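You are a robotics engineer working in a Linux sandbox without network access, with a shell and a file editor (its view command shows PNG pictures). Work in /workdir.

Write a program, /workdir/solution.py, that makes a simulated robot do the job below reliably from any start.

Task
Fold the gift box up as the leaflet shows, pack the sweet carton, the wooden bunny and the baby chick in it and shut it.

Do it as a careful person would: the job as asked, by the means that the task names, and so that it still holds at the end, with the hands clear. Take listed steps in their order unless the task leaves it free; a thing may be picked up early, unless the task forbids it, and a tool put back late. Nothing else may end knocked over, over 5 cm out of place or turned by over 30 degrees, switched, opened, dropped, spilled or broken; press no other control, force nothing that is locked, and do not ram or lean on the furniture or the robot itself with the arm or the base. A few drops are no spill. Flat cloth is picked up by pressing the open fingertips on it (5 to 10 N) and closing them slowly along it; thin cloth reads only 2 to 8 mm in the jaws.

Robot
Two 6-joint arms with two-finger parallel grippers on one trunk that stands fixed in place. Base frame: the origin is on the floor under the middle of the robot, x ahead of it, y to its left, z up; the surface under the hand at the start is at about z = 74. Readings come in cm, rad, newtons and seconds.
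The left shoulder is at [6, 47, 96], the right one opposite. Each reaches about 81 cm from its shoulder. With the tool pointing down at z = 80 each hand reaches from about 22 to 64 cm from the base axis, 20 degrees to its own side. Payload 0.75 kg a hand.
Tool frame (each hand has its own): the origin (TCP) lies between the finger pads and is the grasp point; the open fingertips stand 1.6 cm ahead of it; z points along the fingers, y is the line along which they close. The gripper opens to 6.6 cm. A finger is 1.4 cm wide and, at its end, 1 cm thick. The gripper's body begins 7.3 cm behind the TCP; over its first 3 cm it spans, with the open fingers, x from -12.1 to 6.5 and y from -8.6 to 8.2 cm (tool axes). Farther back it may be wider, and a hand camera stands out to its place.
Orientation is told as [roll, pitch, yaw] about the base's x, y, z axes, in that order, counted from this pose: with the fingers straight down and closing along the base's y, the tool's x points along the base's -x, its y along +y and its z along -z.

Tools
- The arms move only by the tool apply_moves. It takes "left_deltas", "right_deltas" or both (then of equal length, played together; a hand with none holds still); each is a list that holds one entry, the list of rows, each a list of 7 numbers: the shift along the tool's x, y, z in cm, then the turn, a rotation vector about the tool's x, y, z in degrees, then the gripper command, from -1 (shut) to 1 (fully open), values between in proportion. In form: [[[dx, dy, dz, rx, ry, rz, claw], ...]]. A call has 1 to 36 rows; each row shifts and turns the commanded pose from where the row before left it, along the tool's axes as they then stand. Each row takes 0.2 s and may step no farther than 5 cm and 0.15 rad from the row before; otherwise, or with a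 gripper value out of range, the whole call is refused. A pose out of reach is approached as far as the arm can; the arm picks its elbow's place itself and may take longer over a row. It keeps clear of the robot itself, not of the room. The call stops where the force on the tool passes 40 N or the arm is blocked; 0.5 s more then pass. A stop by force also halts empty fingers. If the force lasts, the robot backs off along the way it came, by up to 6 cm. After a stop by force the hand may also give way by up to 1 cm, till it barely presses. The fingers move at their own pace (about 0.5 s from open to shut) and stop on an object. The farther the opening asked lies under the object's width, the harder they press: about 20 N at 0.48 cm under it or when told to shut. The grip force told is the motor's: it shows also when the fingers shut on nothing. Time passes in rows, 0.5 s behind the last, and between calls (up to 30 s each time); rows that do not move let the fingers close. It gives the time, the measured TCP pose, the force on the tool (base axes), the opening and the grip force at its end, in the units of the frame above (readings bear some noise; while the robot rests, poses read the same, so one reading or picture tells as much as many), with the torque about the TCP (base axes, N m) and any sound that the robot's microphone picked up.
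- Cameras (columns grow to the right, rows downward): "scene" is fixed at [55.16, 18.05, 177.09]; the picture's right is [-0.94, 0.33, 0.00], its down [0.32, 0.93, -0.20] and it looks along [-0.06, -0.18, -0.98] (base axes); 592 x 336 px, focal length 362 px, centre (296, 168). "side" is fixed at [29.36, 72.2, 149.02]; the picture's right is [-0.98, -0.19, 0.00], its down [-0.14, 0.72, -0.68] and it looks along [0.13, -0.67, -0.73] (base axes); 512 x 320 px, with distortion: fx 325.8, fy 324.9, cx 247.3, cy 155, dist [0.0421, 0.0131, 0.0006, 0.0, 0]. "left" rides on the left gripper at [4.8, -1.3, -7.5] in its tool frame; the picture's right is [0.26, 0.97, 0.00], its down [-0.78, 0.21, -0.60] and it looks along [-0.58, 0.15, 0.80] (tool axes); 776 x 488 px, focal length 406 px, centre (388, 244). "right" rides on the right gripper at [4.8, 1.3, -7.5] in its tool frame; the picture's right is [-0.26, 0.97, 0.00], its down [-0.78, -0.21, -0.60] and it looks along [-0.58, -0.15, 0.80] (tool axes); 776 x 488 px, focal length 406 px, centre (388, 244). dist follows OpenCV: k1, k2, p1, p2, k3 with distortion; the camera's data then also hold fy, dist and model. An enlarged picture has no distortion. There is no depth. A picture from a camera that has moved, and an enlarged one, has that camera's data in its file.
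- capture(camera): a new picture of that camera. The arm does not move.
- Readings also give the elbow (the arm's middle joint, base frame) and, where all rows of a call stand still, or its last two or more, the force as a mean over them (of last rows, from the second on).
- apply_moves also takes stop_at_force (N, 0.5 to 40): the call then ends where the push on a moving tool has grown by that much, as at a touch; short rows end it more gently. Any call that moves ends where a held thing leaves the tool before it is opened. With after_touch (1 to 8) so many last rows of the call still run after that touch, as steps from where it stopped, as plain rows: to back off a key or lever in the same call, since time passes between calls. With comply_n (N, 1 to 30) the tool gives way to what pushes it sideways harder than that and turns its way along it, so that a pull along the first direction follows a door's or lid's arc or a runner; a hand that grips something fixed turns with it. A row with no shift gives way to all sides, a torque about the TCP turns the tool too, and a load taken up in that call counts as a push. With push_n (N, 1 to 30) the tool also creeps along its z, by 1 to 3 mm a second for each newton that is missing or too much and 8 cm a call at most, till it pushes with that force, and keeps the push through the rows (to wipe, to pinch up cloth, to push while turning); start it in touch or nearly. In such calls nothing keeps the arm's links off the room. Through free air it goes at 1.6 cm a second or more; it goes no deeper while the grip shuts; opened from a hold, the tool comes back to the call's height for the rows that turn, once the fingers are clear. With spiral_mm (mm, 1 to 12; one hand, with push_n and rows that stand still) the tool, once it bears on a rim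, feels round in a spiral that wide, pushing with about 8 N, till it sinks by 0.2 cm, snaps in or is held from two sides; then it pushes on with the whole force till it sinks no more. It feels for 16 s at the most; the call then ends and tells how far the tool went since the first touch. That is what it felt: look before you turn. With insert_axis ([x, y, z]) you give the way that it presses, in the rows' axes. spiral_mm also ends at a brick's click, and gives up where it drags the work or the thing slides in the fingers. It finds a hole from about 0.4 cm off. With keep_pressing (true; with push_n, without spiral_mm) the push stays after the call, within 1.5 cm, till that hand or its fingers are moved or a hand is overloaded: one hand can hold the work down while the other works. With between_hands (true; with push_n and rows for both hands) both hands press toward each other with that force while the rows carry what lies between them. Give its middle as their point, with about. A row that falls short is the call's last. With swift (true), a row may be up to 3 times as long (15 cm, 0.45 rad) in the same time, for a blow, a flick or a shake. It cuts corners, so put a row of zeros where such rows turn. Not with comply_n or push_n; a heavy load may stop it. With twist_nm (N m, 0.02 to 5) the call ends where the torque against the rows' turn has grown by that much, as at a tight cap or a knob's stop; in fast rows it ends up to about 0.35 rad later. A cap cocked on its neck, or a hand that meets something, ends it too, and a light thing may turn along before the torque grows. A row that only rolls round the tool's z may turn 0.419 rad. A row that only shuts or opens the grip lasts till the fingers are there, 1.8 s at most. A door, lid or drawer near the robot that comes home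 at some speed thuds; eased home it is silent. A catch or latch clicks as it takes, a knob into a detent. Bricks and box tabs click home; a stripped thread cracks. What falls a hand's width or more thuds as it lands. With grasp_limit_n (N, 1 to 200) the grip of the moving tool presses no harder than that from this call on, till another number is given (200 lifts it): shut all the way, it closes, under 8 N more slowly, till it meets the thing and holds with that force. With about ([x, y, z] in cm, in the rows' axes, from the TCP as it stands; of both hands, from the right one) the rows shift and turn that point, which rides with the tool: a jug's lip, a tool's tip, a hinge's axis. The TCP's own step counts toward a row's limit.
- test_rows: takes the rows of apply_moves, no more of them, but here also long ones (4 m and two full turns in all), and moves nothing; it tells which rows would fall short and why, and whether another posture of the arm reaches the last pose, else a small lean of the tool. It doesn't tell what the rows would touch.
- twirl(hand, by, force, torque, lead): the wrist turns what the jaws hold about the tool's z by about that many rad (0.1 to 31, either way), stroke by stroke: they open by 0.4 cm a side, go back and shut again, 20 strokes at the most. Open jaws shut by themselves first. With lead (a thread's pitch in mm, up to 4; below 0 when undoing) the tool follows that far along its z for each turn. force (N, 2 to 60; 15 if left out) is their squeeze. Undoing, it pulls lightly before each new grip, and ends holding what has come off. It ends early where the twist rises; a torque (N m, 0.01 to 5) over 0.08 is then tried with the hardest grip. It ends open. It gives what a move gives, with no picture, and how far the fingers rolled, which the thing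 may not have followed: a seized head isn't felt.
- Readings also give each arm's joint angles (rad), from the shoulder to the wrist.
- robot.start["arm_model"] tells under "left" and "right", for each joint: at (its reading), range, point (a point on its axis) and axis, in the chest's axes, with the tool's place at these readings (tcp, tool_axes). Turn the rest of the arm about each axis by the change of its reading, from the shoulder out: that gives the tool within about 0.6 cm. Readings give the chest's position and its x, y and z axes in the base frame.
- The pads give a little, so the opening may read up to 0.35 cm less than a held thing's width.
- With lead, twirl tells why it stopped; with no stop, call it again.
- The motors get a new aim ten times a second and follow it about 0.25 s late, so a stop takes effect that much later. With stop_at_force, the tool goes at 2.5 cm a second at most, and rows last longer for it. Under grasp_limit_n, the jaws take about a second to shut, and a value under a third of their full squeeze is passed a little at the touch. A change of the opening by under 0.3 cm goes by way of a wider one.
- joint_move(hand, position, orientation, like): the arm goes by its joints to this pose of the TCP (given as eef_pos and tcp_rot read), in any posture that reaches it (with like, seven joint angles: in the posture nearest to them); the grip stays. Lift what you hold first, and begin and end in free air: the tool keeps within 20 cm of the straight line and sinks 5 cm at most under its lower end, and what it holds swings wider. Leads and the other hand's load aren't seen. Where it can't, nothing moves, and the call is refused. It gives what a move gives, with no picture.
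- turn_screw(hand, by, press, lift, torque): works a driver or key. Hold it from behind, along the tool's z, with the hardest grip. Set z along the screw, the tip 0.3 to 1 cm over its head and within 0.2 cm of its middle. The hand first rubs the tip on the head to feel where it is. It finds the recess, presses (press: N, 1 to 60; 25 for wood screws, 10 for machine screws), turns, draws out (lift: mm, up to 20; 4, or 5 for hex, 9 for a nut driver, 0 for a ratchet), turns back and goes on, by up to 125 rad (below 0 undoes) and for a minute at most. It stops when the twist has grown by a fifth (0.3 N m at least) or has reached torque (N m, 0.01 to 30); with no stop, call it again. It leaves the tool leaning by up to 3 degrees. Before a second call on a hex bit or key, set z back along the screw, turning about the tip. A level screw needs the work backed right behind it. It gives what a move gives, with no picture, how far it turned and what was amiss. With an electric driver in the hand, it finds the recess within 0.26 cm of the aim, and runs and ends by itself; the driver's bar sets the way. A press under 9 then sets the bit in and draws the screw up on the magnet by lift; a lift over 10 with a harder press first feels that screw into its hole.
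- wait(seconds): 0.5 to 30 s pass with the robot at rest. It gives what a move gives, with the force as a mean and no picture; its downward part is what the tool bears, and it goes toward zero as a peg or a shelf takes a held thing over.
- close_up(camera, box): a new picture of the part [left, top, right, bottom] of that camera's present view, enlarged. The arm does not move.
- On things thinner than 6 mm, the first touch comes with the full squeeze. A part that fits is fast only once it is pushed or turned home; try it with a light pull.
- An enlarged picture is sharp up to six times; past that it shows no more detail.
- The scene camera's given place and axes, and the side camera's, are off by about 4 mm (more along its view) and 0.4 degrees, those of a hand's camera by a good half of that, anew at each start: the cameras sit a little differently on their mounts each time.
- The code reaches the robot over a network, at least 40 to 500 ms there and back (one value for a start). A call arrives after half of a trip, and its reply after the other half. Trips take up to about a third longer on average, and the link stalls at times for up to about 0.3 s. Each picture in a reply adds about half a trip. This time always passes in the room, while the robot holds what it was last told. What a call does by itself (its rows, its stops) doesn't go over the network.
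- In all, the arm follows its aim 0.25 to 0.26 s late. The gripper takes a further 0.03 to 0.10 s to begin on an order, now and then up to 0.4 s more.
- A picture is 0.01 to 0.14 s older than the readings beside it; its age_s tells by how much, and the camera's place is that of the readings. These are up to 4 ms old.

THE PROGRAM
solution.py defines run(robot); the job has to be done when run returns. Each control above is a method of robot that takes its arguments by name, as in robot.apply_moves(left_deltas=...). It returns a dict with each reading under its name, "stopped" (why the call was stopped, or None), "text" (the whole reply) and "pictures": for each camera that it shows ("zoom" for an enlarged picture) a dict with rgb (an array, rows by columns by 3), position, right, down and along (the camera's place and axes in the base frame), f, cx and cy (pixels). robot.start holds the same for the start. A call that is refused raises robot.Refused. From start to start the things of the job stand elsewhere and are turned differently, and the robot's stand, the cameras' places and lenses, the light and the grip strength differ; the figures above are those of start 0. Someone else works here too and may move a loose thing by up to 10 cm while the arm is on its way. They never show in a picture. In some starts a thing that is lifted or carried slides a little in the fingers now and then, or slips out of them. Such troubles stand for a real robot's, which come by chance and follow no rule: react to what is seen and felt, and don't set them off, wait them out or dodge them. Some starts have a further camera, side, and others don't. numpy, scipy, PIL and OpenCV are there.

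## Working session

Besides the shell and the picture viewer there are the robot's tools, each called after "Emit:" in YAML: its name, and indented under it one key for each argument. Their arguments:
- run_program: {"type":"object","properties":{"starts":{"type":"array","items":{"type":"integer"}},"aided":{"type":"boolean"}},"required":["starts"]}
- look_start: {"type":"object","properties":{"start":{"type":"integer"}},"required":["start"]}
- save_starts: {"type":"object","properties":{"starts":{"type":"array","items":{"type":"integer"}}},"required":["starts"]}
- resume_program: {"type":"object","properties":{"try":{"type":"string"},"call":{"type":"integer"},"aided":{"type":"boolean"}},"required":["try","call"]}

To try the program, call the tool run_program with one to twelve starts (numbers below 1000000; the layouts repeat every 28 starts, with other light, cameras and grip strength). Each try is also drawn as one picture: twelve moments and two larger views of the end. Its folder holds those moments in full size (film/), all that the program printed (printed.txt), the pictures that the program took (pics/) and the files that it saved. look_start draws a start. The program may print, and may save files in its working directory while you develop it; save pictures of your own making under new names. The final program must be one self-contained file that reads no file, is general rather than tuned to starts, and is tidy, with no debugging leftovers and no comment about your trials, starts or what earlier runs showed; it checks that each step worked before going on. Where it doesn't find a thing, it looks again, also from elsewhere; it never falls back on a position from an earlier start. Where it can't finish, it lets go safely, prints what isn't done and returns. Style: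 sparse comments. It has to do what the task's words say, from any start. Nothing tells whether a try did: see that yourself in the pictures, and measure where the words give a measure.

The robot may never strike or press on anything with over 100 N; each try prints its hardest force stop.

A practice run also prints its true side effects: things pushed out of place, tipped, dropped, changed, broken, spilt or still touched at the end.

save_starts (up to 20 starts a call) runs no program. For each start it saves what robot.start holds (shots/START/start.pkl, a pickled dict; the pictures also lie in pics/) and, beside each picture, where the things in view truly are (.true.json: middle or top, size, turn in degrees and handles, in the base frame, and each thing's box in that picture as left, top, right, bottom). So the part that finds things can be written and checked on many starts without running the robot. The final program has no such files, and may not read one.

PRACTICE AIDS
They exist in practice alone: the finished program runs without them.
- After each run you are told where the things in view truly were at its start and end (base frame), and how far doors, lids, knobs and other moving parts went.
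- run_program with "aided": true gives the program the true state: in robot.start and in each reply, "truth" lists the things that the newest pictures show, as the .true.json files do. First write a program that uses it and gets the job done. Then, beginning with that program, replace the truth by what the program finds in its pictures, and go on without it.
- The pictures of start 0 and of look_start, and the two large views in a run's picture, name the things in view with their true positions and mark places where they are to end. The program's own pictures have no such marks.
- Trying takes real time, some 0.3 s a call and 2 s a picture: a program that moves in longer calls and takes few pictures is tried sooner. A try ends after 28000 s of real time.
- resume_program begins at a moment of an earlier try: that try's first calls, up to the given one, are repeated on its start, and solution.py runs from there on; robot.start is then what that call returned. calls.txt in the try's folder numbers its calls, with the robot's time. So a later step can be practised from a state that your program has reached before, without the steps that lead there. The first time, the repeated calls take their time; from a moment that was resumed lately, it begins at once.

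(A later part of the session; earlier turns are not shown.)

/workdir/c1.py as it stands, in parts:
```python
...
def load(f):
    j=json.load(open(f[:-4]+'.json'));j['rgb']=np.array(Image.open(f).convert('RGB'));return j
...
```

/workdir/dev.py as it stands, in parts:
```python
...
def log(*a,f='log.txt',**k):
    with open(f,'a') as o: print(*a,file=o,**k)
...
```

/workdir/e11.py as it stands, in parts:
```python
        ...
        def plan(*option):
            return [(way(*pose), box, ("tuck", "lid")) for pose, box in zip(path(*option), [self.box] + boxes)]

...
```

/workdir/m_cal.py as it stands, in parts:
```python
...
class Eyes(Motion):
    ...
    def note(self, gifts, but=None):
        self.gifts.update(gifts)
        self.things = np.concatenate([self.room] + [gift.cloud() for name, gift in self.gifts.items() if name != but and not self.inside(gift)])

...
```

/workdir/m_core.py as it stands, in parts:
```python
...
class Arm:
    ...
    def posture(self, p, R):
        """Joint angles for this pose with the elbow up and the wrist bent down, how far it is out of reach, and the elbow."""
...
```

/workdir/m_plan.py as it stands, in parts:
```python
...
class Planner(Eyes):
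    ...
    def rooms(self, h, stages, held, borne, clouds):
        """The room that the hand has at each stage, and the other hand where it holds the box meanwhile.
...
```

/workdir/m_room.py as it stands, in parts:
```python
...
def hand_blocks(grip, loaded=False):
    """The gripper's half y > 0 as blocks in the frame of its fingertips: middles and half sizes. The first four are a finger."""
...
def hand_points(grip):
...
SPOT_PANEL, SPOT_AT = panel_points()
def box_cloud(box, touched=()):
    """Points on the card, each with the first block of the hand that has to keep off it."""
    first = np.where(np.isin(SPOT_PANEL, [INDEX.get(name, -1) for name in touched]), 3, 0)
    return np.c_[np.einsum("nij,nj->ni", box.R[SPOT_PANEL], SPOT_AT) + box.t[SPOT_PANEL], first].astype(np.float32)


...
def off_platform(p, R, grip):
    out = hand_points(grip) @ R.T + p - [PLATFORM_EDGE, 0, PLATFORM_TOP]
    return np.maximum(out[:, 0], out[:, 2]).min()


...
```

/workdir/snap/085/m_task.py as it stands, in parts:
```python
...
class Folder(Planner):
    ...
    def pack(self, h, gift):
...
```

```bash
cd /workdir && for s in 3039 3024; do echo "== $s"; awk '/roll the left side/{n++} n==1' runs/085_start$s/verbose.txt | cut -c1-150 | head -$([ $s = 3039 ] && echo 48 || echo 16); done; for s in 3029 3047 3024; do echo "== $s"; awk '/roll the right side/{n++} n==1' runs/085_start$s/verbose.txt | cut -c1-150 | head -15; done;  echo == 3029; awk '/roll the left side/{n++} n==1' runs/085_start3029/verbose.txt | cut -c1-150 | head -15
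```

```text
== 3039
439 977s cpu82 42m roll the left side in:
   chose left 0.4 [-1.5 21.8  4.2 17.4] []
   444 l -1.3 8.3 5.58 e 0.2 0.6 0.0 f -7 12 12 g3.3 LBE151 LO82 LT25 LI85 
   445 l -1.1 8.0 5.87 e 0.4 0.1 0.9 f -9 16 21 g3.0 LW6 LO85 LT-7 LI115 box(33.0 4.9 8) 
 [STOP 446 stopped in row 4 (left hand): the force on the tool passed its limit a]   446 l -1.1 7.7 5.89 e 0.0 0.0 0.0 f 0 -1 0 g3.1 LBE105 LW0 LO88 L
 FAILED stopped in row 4 (left hand): the force on the tool passed its limit at 40 N (the readings are from after the stop); the commanded pose is now
   449 r travel Ba91 Li-1
 -> Ba92 Li-2 LFE90 LT11 LI73 box(33.2 4.8 9)

456 1017s cpu86 44m crease the left side:
   chose left 1.0 [ -0.   10.1  22.  180. ] [  1.1  39.7 -90. ]

   462 r -5.4 -1.1 3.52 e -0.1 0.0 -0.2 f -2 -3 10 g0.2  
 -> 
   chose left 1.0 [ -0.   10.1  22.  180. ] []
   473 l 0.1 9.0 7.38 e 0.1 0.0 0.4 f -1 3 1 g0.0 LO74 LT27 LI63 
   474 l -0.6 9.1 6.48 e -0.6 0.2 -0.5 f 0 1 3 g0.0 LO64 LT38 LI77 
   475 l -0.6 9.1 6.39 e -0.6 0.1 -0.5 f 4 4 24 g0.0  
   476 l -0.6 9.1 6.40 e -0.5 0.1 -0.5 f -4 7 20 g0.0 LFE91 
   477 l -0.6 9.1 6.39 e -0.5 0.1 -0.5 f 1 9 22 g0.0 LFE94 LBE92 
   478 l -0.6 9.0 6.39 e -0.5 0.0 -0.5 f -1 10 22 g0.0 LFE96 LBE95 
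   480 l -0.0 14.1 11.28 e -0.0 0.1 0.3 f 1 -3 -2 g0.0 LFE106 LBE104 LO51 LT23 LI61 
   482 l travel LFE89 LBE89
 -> LT18 LI67 box(33.2 5.1 9)

== 3024
386 897s cpu74 39m roll the left side in:
   chose left 0.5 [-1.2 22.   7.4 13. ] []
   390 l -1.1 7.8 5.64 e 0.1 0.1 0.1 f -1 2 2 g3.0 LFE89 LBE89 LO87 LI53 
   391 l -1.1 7.8 5.11 e 0.1 -0.1 0.2 f -2 4 1 g2.6 LT69 LI55 
   392 l -1.1 8.0 4.28 e 0.1 -0.0 0.1 f -1 4 2 g2.0 LO89 LT80 LI68 
   393 l -1.1 8.3 3.85 e 0.1 -0.1 0.3 f -0 3 2 g1.5 LT88 LI75 
   394 l -1.2 8.8 3.96 e -0.0 -0.0 0.1 f 1 -6 -4 g0.6 LT72 LI108 
   395 l -1.3 8.8 2.49 e -0.1 -0.0 -0.2 f 1 -4 4 g0.7 LT89 LI92 box(36.1 3.5 9) heard: click, click
   396 l -2.2 8.8 7.95 e 0.0 -0.0 -0.0 f 0 0 -3 g2.5  
   398 l travel Ba88
 -> Ba89 LFE90 LBE90 LO90 LT88 LI92
   403 r -5.6 -4.4 7.76 e -0.2 -0.1 -0.1 f 3 3 -1 g3.0  
 {1 pics bu(10.0 -22.3|10.6 -23.5 t0) }
402 951s cpu76 42m pack the carton:
   chose right 0.2 [-21.4   3.6 180.   13.6   7. ] []
   chose left -7.7 [-29.1   0.6 180.  -30.4   8. ] []
== 3029
316 781s cpu65 31m roll the right side in:
   chose right 0.3 [ 0.8 30.  40.  26. ] []
   323 r 1.0 -7.7 5.75 e 0.2 0.1 0.2 f -2 -4 2 g3.4 RFE90 RO90 RT58 RI42 
   324 r 1.2 -7.8 5.28 e 0.4 0.1 0.3 f -4 -6 3 g2.6 RT70 RI48 
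   325 r 1.2 -8.0 4.50 e 0.4 0.0 0.4 f -2 -5 3 g2.2 RT84 RI56 
   326 r 1.2 -8.3 4.00 e 0.4 0.1 0.4 f -2 -5 4 g1.3 RFE91 RT98 RI66 
   327 r 1.0 -8.6 4.00 e 0.2 0.2 0.1 f 3 7 -3 g1.2 RFE90 RT95 RI71 
   328 r 0.9 -8.7 4.15 e 0.1 0.1 -0.2 f 3 5 -4 g1.1 Fr91 RT87 RI82 
   329 r 0.8 -8.8 4.28 e -0.0 -0.0 -0.5 f 3 4 -6 g0.8 RT77 RI97 box(42.6 7.1 -8 z74.3 t2) 
   330 r 1.1 -8.8 3.44 e 0.3 0.1 0.7 f -2 -4 16 g0.8 Fr89 RT74 RI102 box(42.7 7.1 -8) 
   331 r -1.0 -8.7 7.78 e 0.2 0.1 0.1 f 2 4 -2 g2.5 RFE87 RO52 RT55 RI56 
 -> Fr91 Ba85 LFE85 LO4 RT67 RI43

337 832s cpu70 35m crease the right side:
   chose right 1.0 [  0.  15.  22. 180.] []
== 3047
508 1107s cpu91 46m roll the right side in:
   chose right 0.3 [ 0.8 29.5 42.6 25.8] []
   512 r 1.0 -7.9 5.76 e 0.2 -0.2 0.2 f -2 -5 2 g3.0 RO90 RT66 RI38 
   513 r 1.1 -8.0 5.30 e 0.3 -0.1 0.3 f -2 -5 2 g2.6 RT78 RI42 
   514 r 1.2 -8.2 4.51 e 0.4 -0.2 0.4 f -2 -6 2 g2.2 RO88 RT90 RI51 
   515 r 1.1 -8.5 4.20 e 0.3 -0.1 0.6 f -2 -6 2 g1.5 RT99 RI59 
   516 r 0.9 -8.7 4.22 e 0.1 0.1 0.3 f 4 8 -3 g1.2 RI65 
   517 r 0.7 -8.9 4.26 e -0.1 -0.0 -0.0 f 2 2 -4 g1.2  
   518 r 0.6 -8.9 4.48 e -0.2 -0.1 -0.3 f 2 4 -7 g1.1 Fr91 RT93 RI74 box(39.3 10.6 6 z74.3 t2) 
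   519 r 0.9 -8.7 4.01 e 0.1 0.1 1.3 f -6 -7 20 g1.1 Fr89 RBE90 RO90 RT88 RI78 box(39.3 10.6 7) 
   520 r -1.2 -8.7 7.78 e -0.0 0.1 0.1 f 3 6 -2 g2.5 RBE89 RO60 RT60 RI44 
   522 r travel RO52
 -> RT70 RI29

526 1153s cpu96 48m crease the right side:
== 3024
302 717s cpu64 28m roll the right side in:
   chose right 0.3 [-0.8 25.2  8.6 23.2] []
   306 r -0.8 -7.9 5.45 e 0.1 -0.2 -0.1 f -4 -6 1 g3.0 RFE90 RBE90 RO90 RT62 RI43 
   307 r -0.6 -8.0 5.05 e 0.2 -0.1 0.1 f -3 -8 2 g2.6 RT75 RI47 
   308 r -0.5 -8.2 4.30 e 0.3 -0.1 0.2 f -2 -8 3 g2.1 RT87 RI57 
   309 r -0.6 -8.4 3.76 e 0.2 0.0 0.2 f -1 -4 2 g1.4 RT98 RI66 
   310 r -0.8 -8.7 3.81 e 0.0 0.1 -0.1 f 3 9 -4 g1.2 RT92 RI75 
   311 r -0.9 -9.0 3.97 e -0.1 -0.2 -0.3 f 0 2 -5 g0.7 RT72 RI108 
   312 r -0.8 -9.1 2.32 e -0.0 -0.2 -0.4 f 1 2 5 g0.7 RT90 RI90 heard: click, click
   313 r -2.7 -8.8 7.63 e -0.1 -0.0 -0.1 f 3 6 -1 g2.5  
 -> Fr91 LFE82 LBE83 RBE90 RO90 RT88 RI92

319 758s cpu68 31m move the box for the rest:
   320 l -5.8 4.1 7.87 e -0.1 0.0 -0.0 f 2 -1 -2 g3.0  
   chose left 2.7 [55.  5.] []
== 3029
431 1057s cpu82 47m roll the left side in:
   chose left 0.3 [-0.8 22.6  9.  17.2] []
   435 l -0.8 7.9 5.70 e 0.0 0.1 0.1 f -2 3 2 g3.1 LFE90 LBE89 LO89 LT60 LI41 
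   436 l -0.5 7.9 5.15 e 0.3 0.0 0.2 f -0 2 1 g2.6 LT74 LI48 box(38.3 2.1 8) 
   437 l -0.7 8.0 4.34 e 0.2 -0.1 0.2 f -1 4 2 g2.2 LT86 LI56 
 [STOP 438 stopped in row 3 (left hand): the held thing left the tool; the comman]   439 l -0.6 8.3 4.14 e 0.2 -0.1 0.5 f -2 3 -2 g1.2 LT99 LI65 
   440 l -0.7 8.6 4.61 e 0.1 -0.2 0.7 f 2 -5 -5 g1.0 LT96 LI69 
   441 l -0.8 8.7 4.87 e 0.0 -0.1 0.6 f 2 -3 -6 g1.0 LT93 LI74 
   442 l -0.9 8.8 5.30 e -0.1 0.0 0.5 f -1 -0 -8 g0.9 LT90 LI78 box(38.1 2.5 8 z74.6 t3) 
   443 l -0.7 8.4 4.27 e 0.1 -0.4 1.6 f -3 2 17 g1.0 LT85 LI83 box(38.1 1.9 8) 
   444 l -2.1 8.5 8.94 e 0.1 -0.3 1.0 f 1 -1 -1 g2.5 LFE87 LBE87 LO52 LT56 LI46 
 -> Fr90 LT50 LI51

450 1104s cpu85 49m crease the left side:
   chose left 0.8 [  0.  15.  22. 180.] []
```

```bash
cd /workdir && cat m_plan.py m_room.py && grep -n "def back_out" -A22 m_motion.py && cat q3.py | head -30
```

```text
from m_cal import *

# ---------------------------------------------------------------- choosing stances


def polar(angle):
    return np.cos(np.radians(angle)), np.sin(np.radians(angle))


def bear(R, n, gap=0.0):
    """How far the fingertips reach from their middle in that direction."""
    return 0.7 * abs(R[:, 0] @ n) + (1.0 + gap / 2) * abs(R[:, 1] @ n)


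class Options:
    """A family of ways to do something: plan(*numbers) for numbers around the seeds."""

    def __init__(self, plan, seeds, spread):
        self.plan, self.seeds, self.spread = plan, np.array(seeds, float), np.array(spread, float)


class Hold(Options):
    """Ways to hold the box while the other hand works: by a pinch or a touch, and with a force downward. The hold is taken at a shift of entry."""

    def __init__(self, kind, plan, seeds, spread, force, pinch=False, entry=0):
        super().__init__(plan, seeds, spread)
        self.kind, self.force, self.pinch, self.entry = kind, force, pinch, entry


class Step(Options):
    """Ways for a hand to do a piece of work: act(*numbers) does it and gives the creases that it has worked on, with their likely folds."""

    def __init__(self, h, plan, seeds, spread, act, hold=None):
        super().__init__(plan, seeds, spread)
        self.h, self.act, self.hold = h, act, hold


class Planner(Eyes):
    attempt = 1

    def at(self, h, x, y, z):
        """A place by the box, with y toward that hand's side and z from the table."""
        return self.box.point([x, SIDE[h] * y, z - CARD / 2])

    def along(self, h, x, y, z):
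        return self.box.vector([x, SIDE[h] * y, z])

    def stance(self, h, ahead, out, camera):
        """Tool axes that lean toward the lid and to the hand's own side, its camera turned inward from the lid; degrees."""
        z = -unit(self.along(h, np.tan(np.radians(ahead)), np.tan(np.radians(out)), 1))
        c, s = polar(camera)
        return tool_axes(z, cross(self.along(h, c, -s, 0), z))

    def rooms(self, h, stages, held, borne, clouds):
        """The room that the hand has at each stage, and the other hand where it holds the box meanwhile.

        A stage is a waypoint, the box as it then stands and what the fingers may touch."""
        def cloud(box, touched):
            key = (box.state.tobytes(), touched)
            if key not in clouds:
                clouds[key] = np.r_[self.things * np.float32([1, 1, 1, "tray" in touched]), box_cloud(box, touched)]
            return clouds[key]

        arm, other = self.arms[h], self.arms[OTHER[h]]
        rest, borne = (held[0][:3], held[1]) if held else ((*other.goal, other.grip), borne)
        q, miss, bent = other.posture(*rest[:2])
        if held:
            yield min(ease(other, q, miss), leeway(other, *held[0][:4]))
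        beside, before = arm_cloud(other, *rest), None
        if shy := max(arm.shy, other.shy):
            beside = np.r_[beside, beside + np.float32([0, 2 * SIDE[h] * shy, -2 * shy, 0])]
        for stage in stages:
            if stage is None:
                before = None
                continue
            point, box, touched = stage
            q, miss, elbow = arm.posture(*point[:2])
            yield ease(arm, q, miss) if before is None or np.abs(q - before).max() < 2.5 else -2
            yield clearance(arm, *point[:3], np.r_[cloud(box, touched), beside], elbow)
            before = q
            if borne:
                yield clearance(other, *rest, cloud(box, borne), bent)

    def choose(self, work, hold=None, borne=(), tries=250):
        """The room that the best numbers found for a step and for the other hand's hold leave, and these numbers.

        Where that hand holds the box already, borne names the panels that it touches."""
        h, n, clouds, rng = work.h, len(work.spread), {}, np.random.default_rng(self.attempt)
        seeds = [np.r_[a, b] for a in work.seeds for b in (hold.seeds if hold else [[]])]
        spread = np.r_[work.spread, hold.spread if hold else []]

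        def worth(option, floor=-np.inf):
            total = 0.0
            for room in self.rooms(h, work.plan(*option[:n]), hold and hold.plan(*option[n:]), borne, clouds):
                total -= max(1.2 - room, 0) ** 2
                if total < floor:
                    break
            return total

        best = (-np.inf,)
        for score, k in sorted(((worth(seed), k) for k, seed in enumerate(seeds)), reverse=True)[:3]:
            step = np.zeros(len(spread))
            for i in range(tries):
                if score + 0.03 * step @ step > -0.15:
                    break
                trial = step + rng.normal(size=len(step)) * (rng.random(len(step)) < 3 / len(step)) * (0.8, 0.25)[i % 2]
                cost = 0.03 * trial @ trial
                if (value := worth(seeds[k] + trial * spread, score + cost) - cost) > score:
                    step, score = trial, value
            if score > best[0]:
                best = (score, seeds[k] + step * spread)
            if best[0] > -1:
                break
        option = best[1]
        room = min(self.rooms(h, work.plan(*option[:n]), hold and hold.plan(*option[n:]), borne, clouds))
        return room, option[:n], option[n:]
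from m_box import *

# ---------------------------------------------------------------- clearance
PLATFORM_EDGE, PLATFORM_TOP = 17.0, 83.0


def gap_of(grip):
    return 3.3 * (grip + 1)


def grip_of(gap):
    return gap / 3.3 - 1


@cache
def hand_blocks(grip, loaded=False):
    """The gripper's half y > 0 as blocks in the frame of its fingertips: middles and half sizes. The first four are a finger."""
    g = gap_of(grip) / 2
    spans = [(-w, w, g, g + t, near, far) for w, t, near, far in [(0.7, 1.0, 0, 2.5), (1.5, 1.6, 2.5, 4.5), (2.6, 2.5, 4.5, 7), (3.0, 2.5, 7, 9)]]
    spans += [(-3, 3, -8.6, 8.6, 8.9, 12), (3, 6.5, -3, 3, 8.5, 11.5), (-12.3, -3, -2.8, 2.8, 10.5, 16), (-3.2, 3.2, -3.5, 3.5, 12, 24)]
    spans += [(-3.3, 3.3, -g, g, -0.5, 1.5)] * loaded
    spans = np.array(spans, np.float32).reshape(-1, 3, 2) * np.float32([[1], [1], [-1]])
    return spans.mean(2), np.abs(spans[:, :, 1] - spans[:, :, 0]) / 2


@cache
def hand_points(grip):
    points = []
    for middle, half in zip(*hand_blocks(grip)):
        grid = np.stack(np.meshgrid(*[np.linspace(-1, 1, 2 + int(h)) for h in half]), -1).reshape(-1, 3)
        points.append(middle + grid[np.abs(grid).max(1) == 1] * half)
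    points = np.concatenate(points)
    points = points[points[:, 1] >= 0]
    return np.r_[points, points * [1, -1, 1]]


def panel_points():
    x, y = (a.ravel() for a in np.meshgrid(np.arange(-10.5, 28, 1.5), np.arange(-21, 22, 1.5)))
    label = label_at(x, y)
    return np.r_[label[label >= 0], EDGE_PANEL[::2]], np.r_[np.c_[x, y, 0 * x][label >= 0], EDGE_AT[::2]]


SPOT_PANEL, SPOT_AT = panel_points()


def box_cloud(box, touched=()):
    """Points on the card, each with the first block of the hand that has to keep off it."""
    first = np.where(np.isin(SPOT_PANEL, [INDEX.get(name, -1) for name in touched]), 3, 0)
    return np.c_[np.einsum("nij,nj->ni", box.R[SPOT_PANEL], SPOT_AT) + box.t[SPOT_PANEL], first].astype(np.float32)


def arm_cloud(arm, p, R, grip):
    elbow, wrist = arm.posture(p, R)[2], p - arm.hand * R[:, 2]
    ring = 3.2 * np.array([(np.cos(a), np.sin(a), 0) for a in np.arange(8) * np.pi / 4]) @ tool_axes(wrist - elbow, Z + 0.01 * X).T
    points = np.r_[hand_points(grip) @ R.T + p, (np.linspace(elbow, wrist, 12)[:, None] + ring).reshape(-1, 3)]
    return np.c_[points, np.zeros(len(points))].astype(np.float32)


def off_platform(p, R, grip):
    out = hand_points(grip) @ R.T + p - [PLATFORM_EDGE, 0, PLATFORM_TOP]
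    return np.maximum(out[:, 0], out[:, 2]).min()


def leeway(arm, p, R, grip, force=(0, 0, 0)):
    """How readily the robot takes the command for this pose, which it keeps off its platform by its own readings; on the scale of a clearance."""
    q = arm.posture(p, R)[0] - arm.offset
    return 2 * off_platform(*arm.fk(q - (arm.slack(q, force)[1] if np.any(force) else 0)), grip) - 0.4 - 2 * arm.shy


def clearance(arm, p, R, grip, cloud, elbow, loaded=False):
    """How near the hand and the forearm come to these points and the platform, and the hand behind its tips to the table."""
    middle, half = hand_blocks(grip, loaded)
    local = np.float32(R.T) @ cloud[:, :3].T - np.float32(R.T @ p)[:, None]
    x, y, z = local
    close = x * x + y * y + (z + 11) ** 2 < 280
    d = np.abs(np.array([x[close], np.abs(y[close]), z[close]]) - middle[:, :, None]) - half[:, :, None]
    d = np.sqrt((np.maximum(d, 0) ** 2).sum(1)) + np.minimum(d.max(1), 0)
    near = d[np.arange(len(d))[:, None] >= cloud[close, 3]].min(initial=5.0)
    low = p + (middle * [1, 0, 1]) @ R.T - (half + middle * Y) @ np.abs(R.T)
    near = min(near, low[1:, 2].min() - TABLE)
    if (np.maximum(low[:, 0] - PLATFORM_EDGE, low[:, 2] - PLATFORM_TOP) < 2.5 + arm.shy).any():
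        near = min(near, off_platform(p, R, grip), leeway(arm, p, R, grip))
    link = np.float32(R.T @ (elbow - p) + arm.hand * Z)
    z = z + np.float32(arm.hand)
    t = np.clip((x * link[0] + y * link[1] + z * link[2]) / (link @ link), 0, 1)
    return float(min(near, np.sqrt(((x - t * link[0]) ** 2 + (y - t * link[1]) ** 2 + (z - t * link[2]) ** 2).min(initial=1e4)) - 4.0))
110:    def back_out(self, h):
111-        """Takes a hand back along the way that it has come since it left free air."""
112-        trail = [(q, grip, np.zeros(3)) for q, grip, _ in self.trail[h][::-1]]
113-        for skipped in (0, 4, 12, max(len(trail) - 1, 0)):
114-            with suppress(Failed):
115-                self.play({h: trail[skipped:] + trail[-1:] * 2}, grasp_limit_n=200)
116-                break
117-        self.trail[h] = []
118-
119-    def obstacles(self, h):
120-        other = self.arms[OTHER[h]]
121-        return np.concatenate([self.things, arm_cloud(other, *other.goal, other.grip)] + ([box_cloud(self.box)] if self.box else []))
122-
123-    def swing(self, arm, q0, q1, grip):
124-        """Steps from one posture to another, by the joints."""
125-        t = np.linspace(0, 1, 30)
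126-        poses = [arm.fk(q0 + (q1 - q0) * s) for s in t]
127-        cost = np.cumsum([0] + [max(np.linalg.norm(b[0] - a[0]) / 4.0, np.linalg.norm(rotvec(b[1] @ a[1].T)) / 0.12, np.abs(q1 - q0).max() / 29 / 0.2)
128-                                for a, b in zip(poses, poses[1:])]) + 1e-6 * t
129-        marks = np.r_[np.linspace(0, cost[-1], 2 + int(cost[-1]))[1:-1], np.maximum(cost[-1] - np.array([0.35, 0.08]), cost[-1] * 0.6), cost[-1]]
130-        return [(q0 + (q1 - q0) * s, grip, np.zeros(3)) for s in np.interp(np.sort(marks), cost, t)]
131-
132-    def route(self, h, p, R, grip, load=0):
from dev import *
def ck(s,pat,k=0,run='084'):
    l=[l for l in open(f'runs/{run}_start{s}/log.txt') if pat in l][k]
    M,_,T=pickle.load(open(f'runs/{run}_start{s}/ck_{l.split()[0]}.pkl','rb'));M.__class__=Job;M.attempt=1;return M,l
def show(M,st,poses):
    for w,b,_ in poses:
        p,R,g=w[:3];h=st.h;o=R[:,1]*np.sign(M.box.local(p+R[:,1])[1]-M.box.local(p)[1])*SIDE[h];gp=gap_of(g)
        yz=lambda q:'(%.1f %.1f)'%(SIDE[h]*M.box.local(q)[1],M.box.local(q)[2]+.1)
        print('    in',yz(p-o*(gp/2+1)),yz(p-o*gp/2),'out',yz(p+o*gp/2),yz(p+o*(gp/2+1)),'ridge',yz(b.point([0,SIDE[h]*TOP_AT,0],h+' outer')),'end',yz(b.point([0,SIDE[h]*21.4,0],h+' inner')))
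for s in (2042,2039,2037,2017):
    M,l=ck(s,'roll the left');st=M.roll_side('left');r=M.choose(st,borne=M.held[2]);print(s,'over',M.box.over('left'),'%.1f'%r[0],r[1],end=' ')
    r=M.choose(st,st.hold);print('%.1f'%r[0],r[1],r[2])
    if s==2042: show(M,st,st.plan(*r[1]))
for s,h in ((2019,'left'),(2017,'right')):
    M,l=ck(s,f'raise the {h}');st=M.raise_side(h);r=M.choose(st,borne=M.held[2]);print(s,'raise %.1f'%r[0],r[1]);show(M,st,st.plan(*r[1])[:5])
for s in (2023,2025,2033,2035,2038):
    for g in ('carton','chick'):
        M,l=ck(s,'pack the '+g);M.held=None;M.note({},but=g)
        r=M.choose(M.pack('right',M.gifts[g]));print(s,g,'%.1f'%r[0],r[1],'was',l.split(':')[1][:6].strip())
```

```bash
cd /workdir && awk '/roll the left side/{n++} n==2' runs/085_start3039/verbose.txt | cut -c1-130 | head -30; for r in 084 085; do for d in runs/${r}_*; do awk '/roll the .* side/{s=$6; getline; c=$0} /^ -> /&&s{print s, c, ($0~/O90/?"OK":"--"); s=""}' $d/verbose.txt; done; done | awk '{$2="";$3="";print}' | sort | cut -c1-70 | paste - - ; grep -h -A1 "pack the chick" runs/08[45]*/verbose.txt | grep chose | cut -c1-70 | paste - -
```

```text
486 1069s cpu89 47m roll the left side in:
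   chose left 0.9 [-1.7 21.6  3.7 15.5] []
   489 l travel LO54
   493 l -1.5 7.8 5.90 e 0.2 0.1 0.3 f -2 4 1 g3.1 LO90 LT30 LI69 box(33.2 5.2 9) 
   494 l -1.4 8.0 5.37 e 0.3 0.1 0.4 f -2 6 3 g2.6 LT41 LI79 
   495 l -1.4 8.2 4.55 e 0.3 0.1 0.4 f -0 3 3 g2.4 LO88 LT48 LI91 
   496 l -1.3 8.5 4.03 e 0.4 0.1 0.4 f -1 5 3 g1.3 LO90 LT57 LI107 
   497 l -1.5 8.9 3.99 e 0.2 0.1 0.1 f 4 -5 -6 g0.6 LT61 LI119 
   498 l -1.5 8.9 2.85 e 0.2 0.1 0.2 f 1 -2 6 g0.7 LT66 LI113 
   499 l -2.8 8.8 8.53 e 0.1 -0.1 0.6 f -0 0 -3 g2.5 LO57 LT27 LI71 
   501 l travel LI67
 -> LFE93 LT6 LI85

505 1107s cpu91 48m crease the left side:
   chose left 1.0 [ -0.3   9.6  17.3 180. ] []
   508 l travel LO51 LT24
   512 l -0.4 9.0 7.06 e -0.0 -0.0 0.2 f -2 3 1 g0.0 LO68 LT29 LI71 
   513 l -0.8 9.2 6.42 e -0.4 0.2 -0.5 f 1 3 4 g0.0 LO61 LT35 LI80 
   514 l -0.8 9.2 6.35 e -0.4 0.2 -0.5 f 1 6 23 g0.0  
   515 l -0.8 9.2 6.34 e -0.4 0.2 -0.5 f -3 10 24 g0.0 LBE91 
   516 l -0.8 9.2 6.34 e -0.4 0.2 -0.5 f -2 7 22 g0.0 LFE93 LBE93 
   517 l -0.7 9.1 6.33 e -0.4 0.1 -0.5 f 0 10 23 g0.0 LFE96 LBE96 
   519 l -0.1 14.1 10.93 e 0.2 0.1 0.1 f 2 -3 -1 g0.0 LFE89 LBE110 LO51 LT24 LI67 
   521 l travel LBE89
 -> LT21 LI70

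the   -0.0 [ 0.7 29.8 40. 28.7] [] --	the   -0.1 [-1.5 22. 9.5 13.1] [] --
the   -0.2 [-1. 25.8 6.7 16. ] [] --	the   -0.2 [-1.5 22. 6.4 17.4] [] --
the   -0.3 [-2.1 21.8 6.9 17.8] [] --	the   -0.4 [-1.6 21.9 7. 10.7] [] --
the   -2.0 [-1.1 33.7 9.2 14.4] [] --	the   0.1 [ 0.7 29.8 39.6 27.7] [] --
the   0.1 [-0.6 26.4 12.1 13.1] [] --	the   0.2 [ 1.7 27.4 31.7 28.9] [] OK
the   0.2 [-0.8 21.9 9.8 14.4] [] OK	the   0.2 [-0.8 25.7 8.1 24.5] [] OK
the   0.3 [ 0.6 29.8 39.8 29.9] [] OK	the   0.3 [ 0.8 29.5 42.6 25.8] [] --
the   0.3 [ 0.8 30. 40. 26. ] [] --	the   0.3 [ 0.8 30. 40. 26. ] [] OK
the   0.3 [-0.6 25.8 10.2 11.5] [] OK	the   0.3 [-0.8 22.6 9. 17.2] [] --
the   0.3 [-0.8 25.2 8.6 23.2] [] OK	the   0.3 [-1.4 21.9 7.9 17.9] [] --
the   0.3 [-1.6 21.9 8.1 18.5] [] --	the   0.4 [ 0.5 30. 39.2 31. ] [] OK
the   0.4 [ 0.6 29.7 39.4 29.2] [] OK	the   0.4 [ 0.7 30. 39.4 27.4] [] OK
the   0.4 [ 0.8 30. 40. 26. ] [] OK	the   0.4 [ 0.8 30. 40. 26. ] [] OK
the   0.4 [ 0.8 30. 40. 26. ] [] OK	the   0.4 [ 0.8 30.4 42.3 26.6] [] OK
the   0.4 [-0.6 24.5 7.6 18.2] [] OK	the   0.4 [-0.8 25.8 9.8 21.9] [] OK
the   0.4 [-1. 25.2 6.3 17.8] [] OK	the   0.4 [-1.1 22.1 9.6 17.9] [] --
the   0.4 [-1.1 22.3 3.1 17.7] [] OK	the   0.4 [-1.5 21.8 4.2 17.4] [] --
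the   0.5 [ 0.8 30. 40. 26. ] [] OK	the   0.5 [-0.4 22. 22.8 15.1] [] --
the   0.5 [-0.8 23.8 7.4 17.5] [] OK	the   0.5 [-0.9 22.5 9. 14.8] [] OK
the   0.5 [-0.9 24.9 8.8 19.7] [] OK	the   0.5 [-1.1 21.9 7.4 17.6] [] OK
the   0.5 [-1.2 22. 7.4 13. ] [] OK	the   0.5 [-1.3 22.1 8.9 13.9] [] --
the   0.5 [-1.4 21.7 6.7 12.3] [] --	the   0.5 [-1.4 21.9 10.8 18.8] [] OK
the   0.5 [-1.8 22. 4.4 15.9] [] --	the   0.6 [ 0.5 29.8 40. 30.6] [] OK
the   0.6 [ 0.6 29.6 39.6 29.2] [] --	the   0.6 [ 0.7 29.8 40. 28.7] [] OK
the   0.6 [ 0.7 29.9 40.4 28.2] [] OK	the   0.6 [ 1. 24.7 27.1 27. ] [] --
the   0.6 [ 1.6 27.7 31. 27.3] [] OK	the   0.6 [-0.9 23.5 7.9 17.7] [] OK
the   0.6 [-1.1 26. 6. 14.3] [] --	the   0.6 [-1.3 21.9 9.1 18.4] [] --
the   0.6 [-1.3 22. 5.4 12.5] [] OK	the   0.6 [-1.4 21.8 6.7 12.2] [] --
the   0.6 [-1.5 21.9 10.3 17.8] [] --	the   0.6 [-1.5 21.9 8. 16.6] [] --
the   0.6 [-1.6 22. 7.5 18.2] [] --	the   0.6 [-1.9 21.5 4.3 17. ] [] --
the   0.6 [-1.9 22. 4.5 17.4] [] --	the   0.6 [-2. 21.2 4.1 17.2] [] --
the   0.6 [-2. 21.4 4.5 15.7] [] --	the   0.6 [-2. 21.9 3.9 16.7] [] --
the   0.6 [-2. 22. 4.4 17. ] [] --	the   0.6 [-2. 22.1 3.7 17.3] [] --
the   0.7 [ 1. 29.9 33. 26.8] [] --	the   0.7 [-1.2 22. 10.3 16.9] [] --
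the   0.7 [-1.2 22.1 9.1 13.2] [] --	the   0.7 [-1.3 22. 9.6 16.8] [] OK
the   0.7 [-1.4 21.4 8.3 14.5] [] --	the   0.7 [-1.4 21.9 8.3 16.9] [] --
the   0.8 [-0.7 22. 22.9 16.7] [] --	the   0.8 [-1. 21.9 7.9 13.9] [] OK
the   0.8 [-1.4 21.8 5.9 14.8] [] --	the   0.8 [-1.6 22. 7.8 15.8] [] --
the   0.8 [-1.9 21.9 5.6 14. ] [] OK	the   0.9 [ 0.6 29.9 40. 29.6] [] OK
the   0.9 [ 0.6 30. 40. 29.9] [] OK	the   0.9 [-1.4 21.5 6.9 16.1] [] --
the   0.9 [-1.4 22. 6.7 15.8] [] --	the   0.9 [-1.6 21.7 7.3 15.8] [] --
the   0.9 [-1.6 21.8 6.8 16.1] [] --	the   0.9 [-1.6 21.9 4.2 15.7] [] --
the   0.9 [-1.6 21.9 7.2 16.7] [] --	the   0.9 [-1.6 22. 4.4 15.6] [] --
the   0.9 [-1.7 21.6 3.7 15.5] [] --	the   0.9 [-1.7 22. 6.5 15.5] [] --
the   1.0 [-1.7 21.7 6.5 16.6] [] --	
   chose right 0.4 [-21.8   0.6   0.   -0.1  -0. ] []	   chose right -0.0 [-22.2   1.1 180.    0.1   0. ] []
   chose right 0.3 [-23.6   0.3   0.    0.4   0. ] []	   chose right 0.2 [-20.7   0.3   0.   -0.   -0. ] []
   chose right 0.3 [-22.2   0.4 270.    0.   -0. ] []	   chose right 0.3 [-22.3  -1.1 180.    0.1  -0.1] []
   chose right 0.4 [-18.9   1.    0.    0.3   0.1] []	   chose right 0.4 [-18.2   1.  270.    0.3   0.1] []
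   chose right 0.1 [-23.8  -1.6   0.    5.9  -3.4] []	   chose right 0.0 [-25.9  -0.2 270.   -0.3   0.1] []
   chose right -0.1 [-26.2   0.7 270.   -0.2  -0.1] []	   chose right 0.4 [-18.7   0.9   0.   -4.4   0.1] []
   chose right 0.4 [-17.3   1.3  90.    0.   -0.1] []	   chose right 0.4 [-18.4   0.6  90.    0.1   0.1] []
   chose right 0.4 [-17.9   1.2 270.   -0.   -0. ] []	
```

```bash
cd /workdir && cat > q4.py <<'E'
from dev import *
def ck(s,pat,k=0,run='085'):
    l=[l for l in open(f'runs/{run}_start{s}/log.txt') if pat in l][k]
    M,_,T=pickle.load(open(f'runs/{run}_start{s}/ck_{l.split()[0]}.pkl','rb'));M.__class__=Job;M.attempt=1;return M,l
if __name__=='__main__':
  for s,o in ((3028,[-23.8,-1.6,0,5.9,-3.4]),(3025,[-18.9,1,0,.3,.1])):
    M,l=ck(s,'pack the chick');M.note({},but='chick');st=M.pack('right',M.gifts['chick']);arm=M.arms['right']
    print(s,M.box.state[:3],np.array(list(M.rooms('right',st.plan(*o),None,(),{}))))
    for w,b,_ in st.plan(*o)[-2:]:
        p,R,g=w[:3];q,miss,el=arm.posture(p,R);print(' q',np.degrees(q),miss,'elbow',el,'wrist',p-arm.hand*R[:,2],'p',p)
        mid,half=hand_blocks(g);cl=box_cloud(M.box);loc=(cl[:,:3]-p)@R;loc[:,1]=np.abs(loc[:,1])
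        for k in range(len(mid)):
            d=np.abs(loc-mid[k])-half[k];d=np.linalg.norm(np.maximum(d,0),axis=1)+np.minimum(d.max(1),0);i=d.argmin();print('   blk',k,'%.1f'%d[i],NAMES[SPOT_PANEL[i]],end=';')
        P=hand_points(g)@R.T+p;print('\n   platform %.1f'%off_platform(p,R,g),'minx',P[P[:,0].argmin()])
  print(np.degrees(arm.limits).T)
E
python3 q4.py; grep -n "def ease" -A10 m_motion.py; sed -n '/^5[23][0-9]/p' runs/085_start3028/calls.txt | cut -c1-150 | sed -n 5,12p; cat runs/085_start3028/lines.txt | cut -c1-200 | tail -8
```

```text
3028 [34.8  4.2  6. ] [0.1 1.9 1.  5.  2.3 0.3 1.  0.6 0.7 0.2]
 q [  68.    54.5   59.1  -20.7   46.4 -103.7] 0 elbow [ 16.4 -21.2 108.6] wrist [26.8  4.3 96.6] p [34.8  9.5 77.2]
   blk 0 0.7 left inner;   blk 1 0.6 left top;   blk 2 1.1 left top;   blk 3 1.7 front;   blk 4 2.1 front;   blk 5 1.0 lid;   blk 6 4.9 front;   blk 7 5.1 tuck;
   platform 1.6 minx [17.2  8.2 87.4]
 q [  67.9   56.4   59.5  -21.5   44.3 -102.6] 0 elbow [ 16.6 -20.8 107.6] wrist [26.8  4.2 94.6] p [34.8  9.4 75.2]
   blk 0 0.4 floor;   blk 1 0.6 left inner;   blk 2 0.2 left inner;   blk 3 0.2 front;   blk 4 0.3 front;   blk 5 1.4 lid;   blk 6 3.1 front;   blk 7 4.6 front;
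   platform 0.9 minx [17.2  8.1 85.4]
3025 [36.7  3.   8.7] [4.4 1.8 5.9 5.  2.5 1.1 1.2 0.7 1.  0.4]
 q [  63.5   52.6   61.9   -9.6   43.3 -117.2] 0 elbow [ 18.3 -22.4 109.5] wrist [30.5  2.  97. ] p [36.4  8.2 77.3]
   blk 0 0.7 left inner;   blk 1 0.7 left top;   blk 2 1.6 left top;   blk 3 2.2 front;   blk 4 2.2 front;   blk 5 1.3 lid;   blk 6 5.2 front;   blk 7 5.4 lid;
   platform 3.8 minx [19.9  5.5 88.9]
 q [  63.4   54.5   62.3  -10.    41.  -116.7] 0 elbow [ 18.5 -22.1 108.6] wrist [30.5  1.9 95. ] p [36.4  8.1 75.3]
   blk 0 0.4 floor;   blk 1 0.8 left inner;   blk 2 0.4 left top;   blk 3 0.9 front;   blk 4 0.4 front;   blk 5 1.4 lid;   blk 6 3.3 front;   blk 7 4.5 front;
   platform 3.4 minx [19.9  5.4 86.9]
[[-175. -104.    2. -175. -105. -175.]
 [ 175.   70.  178.  175.  126.  175.]]
14:def ease(arm, q, miss):
15-    """How far a posture is from the joints' limits, a stretched elbow and a straight wrist, on the scale of a clearance."""
16-    inside = np.minimum(q - arm.limits[:, 0], arm.limits[:, 1] - q).min()
17-    return min(8 * inside - 1.2, 40 * inside - 2.5, 8 * (q[2] - 0.35), 10 * abs(q[4]) - 2) - 2 * miss
18-
19-
20-class Motion:
21-    def __init__(self, robot):
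22-        self.robot = robot
23-        self.arms = {h: Arm(h, robot.start) for h in HANDS}
24-        self.reply = robot.start
524 1199.0 s apply_moves
525 1200.8 s apply_moves
526 1202.5 s apply_moves
527 1203.7 s apply_moves
528 1204.6 s apply_moves
529 1206.4 s apply_moves
530 1207.6 s apply_moves
531 1208.5 s apply_moves
1 chest axes: [[1.0, 0.0, 0.0], [0.0, 1.0, 0.0], [0.0, 0.0, 1.0]]
2 right joints allow a turn about the tool's z of: [3.665, -2.269]
3 1.08 times; it has an f, cx and cy of its own
7 taken
64 left_mean force: [4.62, -1.47, -1.58]
64 right_mean force: [0.85, -0.51, 19.01]
362 heard: click, click
545 heard: thud
```

```bash
cd /workdir && cat m_track.py
```

```text
from m_vision import *

# ---------------------------------------------------------------- following the box as it is folded
PARENTS = [INDEX.get(parent, -1) for parent, *_ in PANELS.values()]
HINGES = np.array([(*at, 0) for _, at, _, _ in PANELS.values()], np.float32)
SPINS = np.array([np.cross(np.eye(3), axis) for _, _, axis, _ in PANELS.values()], np.float32)
MIDDLES = np.array([(*np.mean(outline, 0), 0) for *_, outline in PANELS.values()], np.float32)
SLANTS = 8


def marks():
    """The edge points that are looked for: every other one along the cuts and creases. Gives their indices and which lie on cuts."""
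    beyond = label_at(*(EDGE_AT + 0.08 * EDGE_OUT).T[:2])
    parent = np.r_[PARENTS, -2]
    crease, cut = (beyond == parent[EDGE_PANEL]) & (beyond >= 0), (beyond < 0) | (beyond != parent[EDGE_PANEL]) & (parent[beyond] != EDGE_PANEL)
    k = np.flatnonzero(crease | cut)[::2]
    return k, cut[k]


MARKS, ON_CUT = marks()
MARK_PANEL = EDGE_PANEL[MARKS]


def borne_by(names):
    moving = [name in names for name in NAMES]
    for i in range(1, len(NAMES)):
        moving[i] |= moving[PARENTS[i]]
    return np.array(moving)


class Shapes:
    """Many states of the box at once."""

    def __init__(self, states):
        states = np.atleast_2d(states).astype(np.float32)
        angles = np.radians(states[:, 2:, None, None])
        self.R = np.eye(3, dtype=np.float32) + np.sin(angles) * SPINS + (1 - np.cos(angles)) * (SPINS @ SPINS)
        self.t = np.zeros((len(states), len(NAMES), 3), np.float32)
        self.t[:, 0, :2], self.t[:, 0, 2] = states[:, :2], TABLE + CARD / 2
        for i, k in list(enumerate(PARENTS))[1:]:
            self.R[:, i] = self.R[:, k] @ self.R[:, i]
            self.t[:, i] = self.t[:, k] + (self.R[:, k] - self.R[:, i]) @ HINGES[i]

    def marks(self, k):
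        """Where these marks lie, and the way that their edges run."""
        at, along = (np.float32(column[MARKS[k]]) for column in (EDGE_AT, EDGE_ALONG))
        x, y = self.R[..., 0][:, MARK_PANEL[k]], self.R[..., 1][:, MARK_PANEL[k]]
        return self.t[:, MARK_PANEL[k]] + x * at[:, :1] + y * at[:, 1:2], x * along[:, :1] + y * along[:, 1:2]

    def facing(self, eye, k):
        """Less than 1 for marks on a panel that is seen edge-on: its edges then run together."""
        middles = self.t + (self.R @ MIDDLES[:, :, None])[..., 0]
        return np.minimum(0.5 + 5 * np.abs((unit(middles - eye) * self.R[..., 2]).sum(2)), 1)[:, MARK_PANEL[k]]

    def hides(self, panels, eye, P):
        rays = (P - eye).transpose(0, 2, 1)
        before = 1 - 0.12 / np.sqrt((rays ** 2).sum(1))
        hidden = np.zeros((len(self.R), P.shape[1]), bool)
        for i in np.flatnonzero(panels):
            back = self.R[:, i].transpose(0, 2, 1)
            o, d = back @ (eye - self.t[:, i])[..., None], back @ rays
            s = np.clip(-o[:, 2] / (d[:, 2] + 1e-9), 0, 1)
            hidden |= (s > 0) & (s < before) & (label_at(o[:, 0] + s * d[:, 0], o[:, 1] + s * d[:, 1]) == i)
        return hidden


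class Evidence:
    """How much a picture speaks for an edge of the box at each pixel and slant."""

    def __init__(self, view):
        self.eye, self.axes, self.f, self.centre = (np.float32(v) for v in (view.p, view.R, view.f, view.centre))
        self.shift = np.zeros(2, np.float32)
        gx, gy = (np.array([cv2.Sobel(m, cv2.CV_32F, *d, scale=1 / 8) for m in (np.log(view.green + 8), view.lr + view.lb)]) for d in ((1, 0), (0, 1)))
        xx, xy, yy = (cv2.GaussianBlur((a * b).sum(0), (0, 0), 1) for a, b in ((gx, gx), (gx, gy), (gy, gy)))
        strength = np.sqrt((gx * gx + gy * gy).sum(0))
        at = np.argwhere(strength > 0.015)
        i, j = at.T
        across = np.arctan2(2 * xy[i, j], xx[i, j] - yy[i, j]) / 2
        step = np.array([np.sin(across), np.cos(across)])
        crest = strength[i, j] >= np.maximum(*(map_coordinates(strength, at.T + s * step, order=1) for s in (-1, 1)))
        i, j, across = i[crest], j[crest], across[crest]
        weight = np.interp(strength[i, j], (0.015, 0.045), (0, 1))
        self.edges = np.zeros((SLANTS, *strength.shape), np.float32)
        for n, layer in enumerate(self.edges):
            layer[i, j] = weight * np.clip(1.5 - np.abs((across / np.pi * SLANTS - n) % SLANTS - SLANTS / 2), 0, 1)
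            layer[:] = np.minimum(cv2.GaussianBlur(layer, (0, 0), 2) * 5, 1)
        arms = cv2.dilate(cv2.morphologyEx(view.dark, cv2.MORPH_OPEN, np.ones((5, 5))), np.ones((7, 7)), borderValue=1)
        self.clear = np.float32(1 - arms)
        self.stray = np.clip(cv2.distanceTransform(np.uint8(view.pink == 0), cv2.DIST_L2, 3) / 4 - 0.6, 0, 1)
        spots = np.argwhere(cv2.erode(view.pink, np.ones((7, 7)))[::9, ::9])[:, ::-1] * 9 + 0.5
        self.pink = np.float32(view.p + 300 * view.rays(spots))[None]

    def project(self, P, along):
        """The pixels of edge points and how their edges run there, in pixels a cm."""
        (x, y, z), (dx, dy, dz) = (np.moveaxis(v @ self.axes, -1, 0) for v in (P - self.eye, along))
        z = np.maximum(z, 1)
        x, y, (u, v) = x / z, y / z, self.centre + self.shift
        return u + self.f * x, v + self.f * y, self.f * (dx - x * dz) / z, self.f * (dy - y * dz) / z

    def pixel(self, u, v):
        return np.clip(v.astype(int), 0, len(self.clear) - 1), np.clip(u.astype(int), 0, len(self.clear[0]) - 1)

    def read(self, u, v, du, dv):
        """The edges' strength there, how far off the pink it is, and whether the place is in sight."""
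        i, j = self.pixel(u, v)
        return self.edges[np.rint(np.arctan2(dv, du) / np.pi * SLANTS).astype(int) % SLANTS, i, j], self.stray[i, j], self.clear[i, j]

    def worth(self, k, u, v, du, dv):
        edge, stray, clear = self.read(u, v, du, dv)
        return (np.where(ON_CUT[k], edge - 0.35, 0.6 * (edge - 0.2)) - 0.6 * stray) * clear * np.minimum(np.hypot(du, dv) / 8, 1)

    def seen(self, shape, panels=True):
        """The marks on these panels that none of them hides."""
        k = np.flatnonzero(np.broadcast_to(panels, len(NAMES))[MARK_PANEL])
        return k[~shape.hides(np.broadcast_to(panels, len(NAMES)), self.eye, shape.marks(k)[0])[0]]

    def support(self, shape, shapes, moving):
        """The evidence for each of the shapes, which differ from shape in the moving panels."""
        k = self.seen(shape, ~moving)
        P, along = shape.marks(k)
        u, v, du, dv = self.project(P, along)
        total = ~shapes.hides(moving, self.eye, P) @ self.worth(k, u, v, du, dv)[0]
        # an edge in the picture that a standing panel accounts for speaks for no other
        strokes = np.int32([[u + s * du, v + s * dv] for s in (-0.45, 0.45)])[:, :, 0].transpose(2, 0, 1)
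        taken = cv2.polylines(np.zeros(self.clear.shape, np.uint8), list(np.ascontiguousarray(strokes)), False, 1, 4)
        k = np.flatnonzero(moving[MARK_PANEL])
        P, along = shapes.marks(k)
        u, v, du, dv = self.project(P, along)
        worth = self.worth(k, u, v, du, dv)
        worth = np.minimum(worth, worth * shapes.facing(self.eye, k) * (1 - 0.8 * taken[self.pixel(u, v)]))
        total += (worth * ~shapes.hides(moving | True, self.eye, P)).sum(1)
        return total + 0.3 * shapes.hides(moving, self.eye, self.pink[:, ~shape.hides(~moving, self.eye, self.pink)[0]]).sum(1)


def find_place(sights, state, reach, swing):
    """Searches the box's place, its folds being as they are."""
    steps = grid(*[np.arange(-reach, reach + 0.1, 0.4)] * 2)
    best = (-np.inf,)
    seen = [sight.seen(Shapes(state)) for sight in sights]
    for yaw in np.arange(-swing, swing + 0.1, 2):
        shape, score = Shapes(state + yaw * np.eye(len(state))[2]), -0.5 * np.hypot(*steps.T) - 0.15 * abs(yaw)
        for sight, k in zip(sights, seen):
            P, along = shape.marks(k)
            score += sight.worth(k, *sight.project(P + np.float32(np.c_[steps, 0 * steps[:, 0]])[:, None], along)).sum(1)
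        best = max(best, (score.max(), *steps[score.argmax()], yaw))
    return np.r_[state[:3] + best[1:], state[3:]]


def find_folds(sights, state, guess, names, folds, doubt):
    """The best of these folds for the named creases. Leaving the guess costs evidence, the less the more it is in doubt."""
    columns = [2 + INDEX[name] for name in names]
    states = np.tile(state, (len(folds) + 1, 1))
    states[1:, columns] = folds
    shape, shapes, moving = Shapes(state), Shapes(states), borne_by(names)
    score = sum(sight.support(shape, shapes, moving) for sight in sights)
    score -= np.log1p(((states - guess) / doubt)[:, columns] ** 2).sum(1)
    score -= 5 * np.maximum(TABLE - 0.2 - shapes.marks(np.flatnonzero(moving[MARK_PANEL]))[0][..., 2].min(1), 0)
    return states[score.argmax()]


def fit_edges(sights, state, guess, doubt, reaches):
    """Draws the box's edges onto those in the pictures, by all its figures at once."""
    n = len(state)
    for reach in reaches:
        shape, nudged = Shapes(state), Shapes(state + 0.05 * np.eye(n + 1, n, -1))
        stiffness = np.r_[1 / (doubt ** 2 + (state - guess) ** 2), np.repeat([4] + [0.1] * (len(sights) - 1), 2)]
        A, b = np.diag(stiffness), -stiffness * np.r_[state - guess, np.ravel([sight.shift for sight in sights])]
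        for m, sight in enumerate(sights):
            k = sight.seen(shape)
            u, v, du, dv = sight.project(*nudged.marks(k))
            length, t = np.hypot(du[0], dv[0]) + 1e-6, np.arange(-8, 9)[:, None]
            nu, nv = -dv[0] / length, du[0] / length
            edge, stray, clear = sight.read(u[0] + t * nu, v[0] + t * nv, du[0], dv[0])
            edge = edge * clear * (1 - stray)
            top = (edge * np.exp(-0.5 * (t / reach) ** 2)).argmax(0)
            near = edge ** 4 * (np.abs(t - t[top, 0]) <= 3) + 1e-9
            miss = (near * t).sum(0) / near.sum(0)
            weight = edge[top, np.arange(len(k))] * clear[8] * np.where(ON_CUT[k], 1, 0.5) * np.minimum(length / 8, 1) / (1 + (miss / reach * 2) ** 2) ** 2 / 3
            J = np.zeros((len(b), len(k)))
            J[:n], J[n + 2 * m:n + 2 * m + 2] = ((u[1:] - u[0]) * nu + (v[1:] - v[0]) * nv) / 0.05, (nu, nv)
            A, b = A + (J * weight) @ J.T, b + J @ (weight * miss)
        step = np.linalg.solve(A, b)
        state = state + step[:n]
        for sight, shift in zip(sights, step[n:].reshape(-1, 2)):
            sight.shift += shift
    return state


def fit_share(sights, state):
    """The share of the cut edges in sight that is found in the pictures."""
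    shape, found, count = Shapes(state), 0, 1e-6
    for sight in sights:
        k = sight.seen(shape)
        edge, stray, clear = sight.read(*sight.project(*shape.marks(k[ON_CUT[k]])))
        found, count = found + (edge * (1 - stray) * clear).sum(), count + clear.sum()
    return found / max(count, 30)


def crease_groups(state, worked):
    """The creases that are searched together and the folds to try: all of them for creases that were worked on, else near ones."""
    def span(name, lo, hi, step, near, now=None):
        now = state[2 + INDEX[name]] if now is None else now
        angles = now + step * np.arange(-200 // step, 200 // step)
        return angles[(angles >= lo) & (angles <= hi) & ((np.abs(angles - now) <= near) | (name in worked))]

    back, lid = state[2 + INDEX["back"]], state[2 + INDEX["lid"]]
    if "back" in worked or "lid" not in worked:
        folds = grid(span("back", -2, 126, 4, 28), span("back", -2, 190, 1.5, 45, back + lid))
        folds[:, 1] -= folds[:, 0]
        yield ["back", "lid"], folds[np.abs(folds[:, 1] - lid) < 13]
    if "tuck" in worked:
        yield ["lid", "tuck"], grid(span("lid", -15, 110, 3, 6), span("tuck", -20, 130, 6, 30))
    for name in ["front", "tuck"] + [f"{h} {part}" for h in HANDS for part in ("front ear", "back ear", "wing")]:
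        yield [name], span(name, -40, 130, 4, 40)[:, None]
    for h in HANDS:
        outer, top, inner = state[2 + INDEX[f"{h} outer"]:][:3]
        folds = grid(span(f"{h} outer", -2, 94, 4, 16), span(f"{h} inner", -4, 184, 6, 18, top + inner))
        tops = np.interp(folds[:, 1], (35, 60, 90, 180), (0, 15, 45, 90))
        yield [f"{h} {part}" for part in ("outer", "top", "inner")], np.c_[folds[:, 0], tops, folds[:, 1] - tops]


def track(sights, box, folds, locked):
    """The box as the pictures show it, and the share of its edges that is found.

    folds holds the creases that were worked on, with their likely folds; with None, any but the locked ones may have changed."""
    worked = NAMES if folds is None else folds
    guess = box.folded(folds or {}).folded(locked).state
    doubt = np.array([1, 1, 3] + [0.3 if name in locked else 12 if name in worked else 3 for name in NAMES[1:]])
    state = find_place(sights, guess, 2.4, 8)
    state = fit_edges(sights, state, state, np.r_[doubt[:3], doubt[3:] / 4], (5, 3))
    for searched in (worked, (), ()):
        before = state
        for names, angles in crease_groups(state, searched):
            if names[0] not in locked:
                state = find_folds(sights, state, guess, names, angles, doubt)
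        state = fit_edges(sights, state, guess, doubt, (5, 3, 2.5))
        if np.abs(state - before).max() < 8:
            break
    return Box(state), fit_share(sights, state)
```

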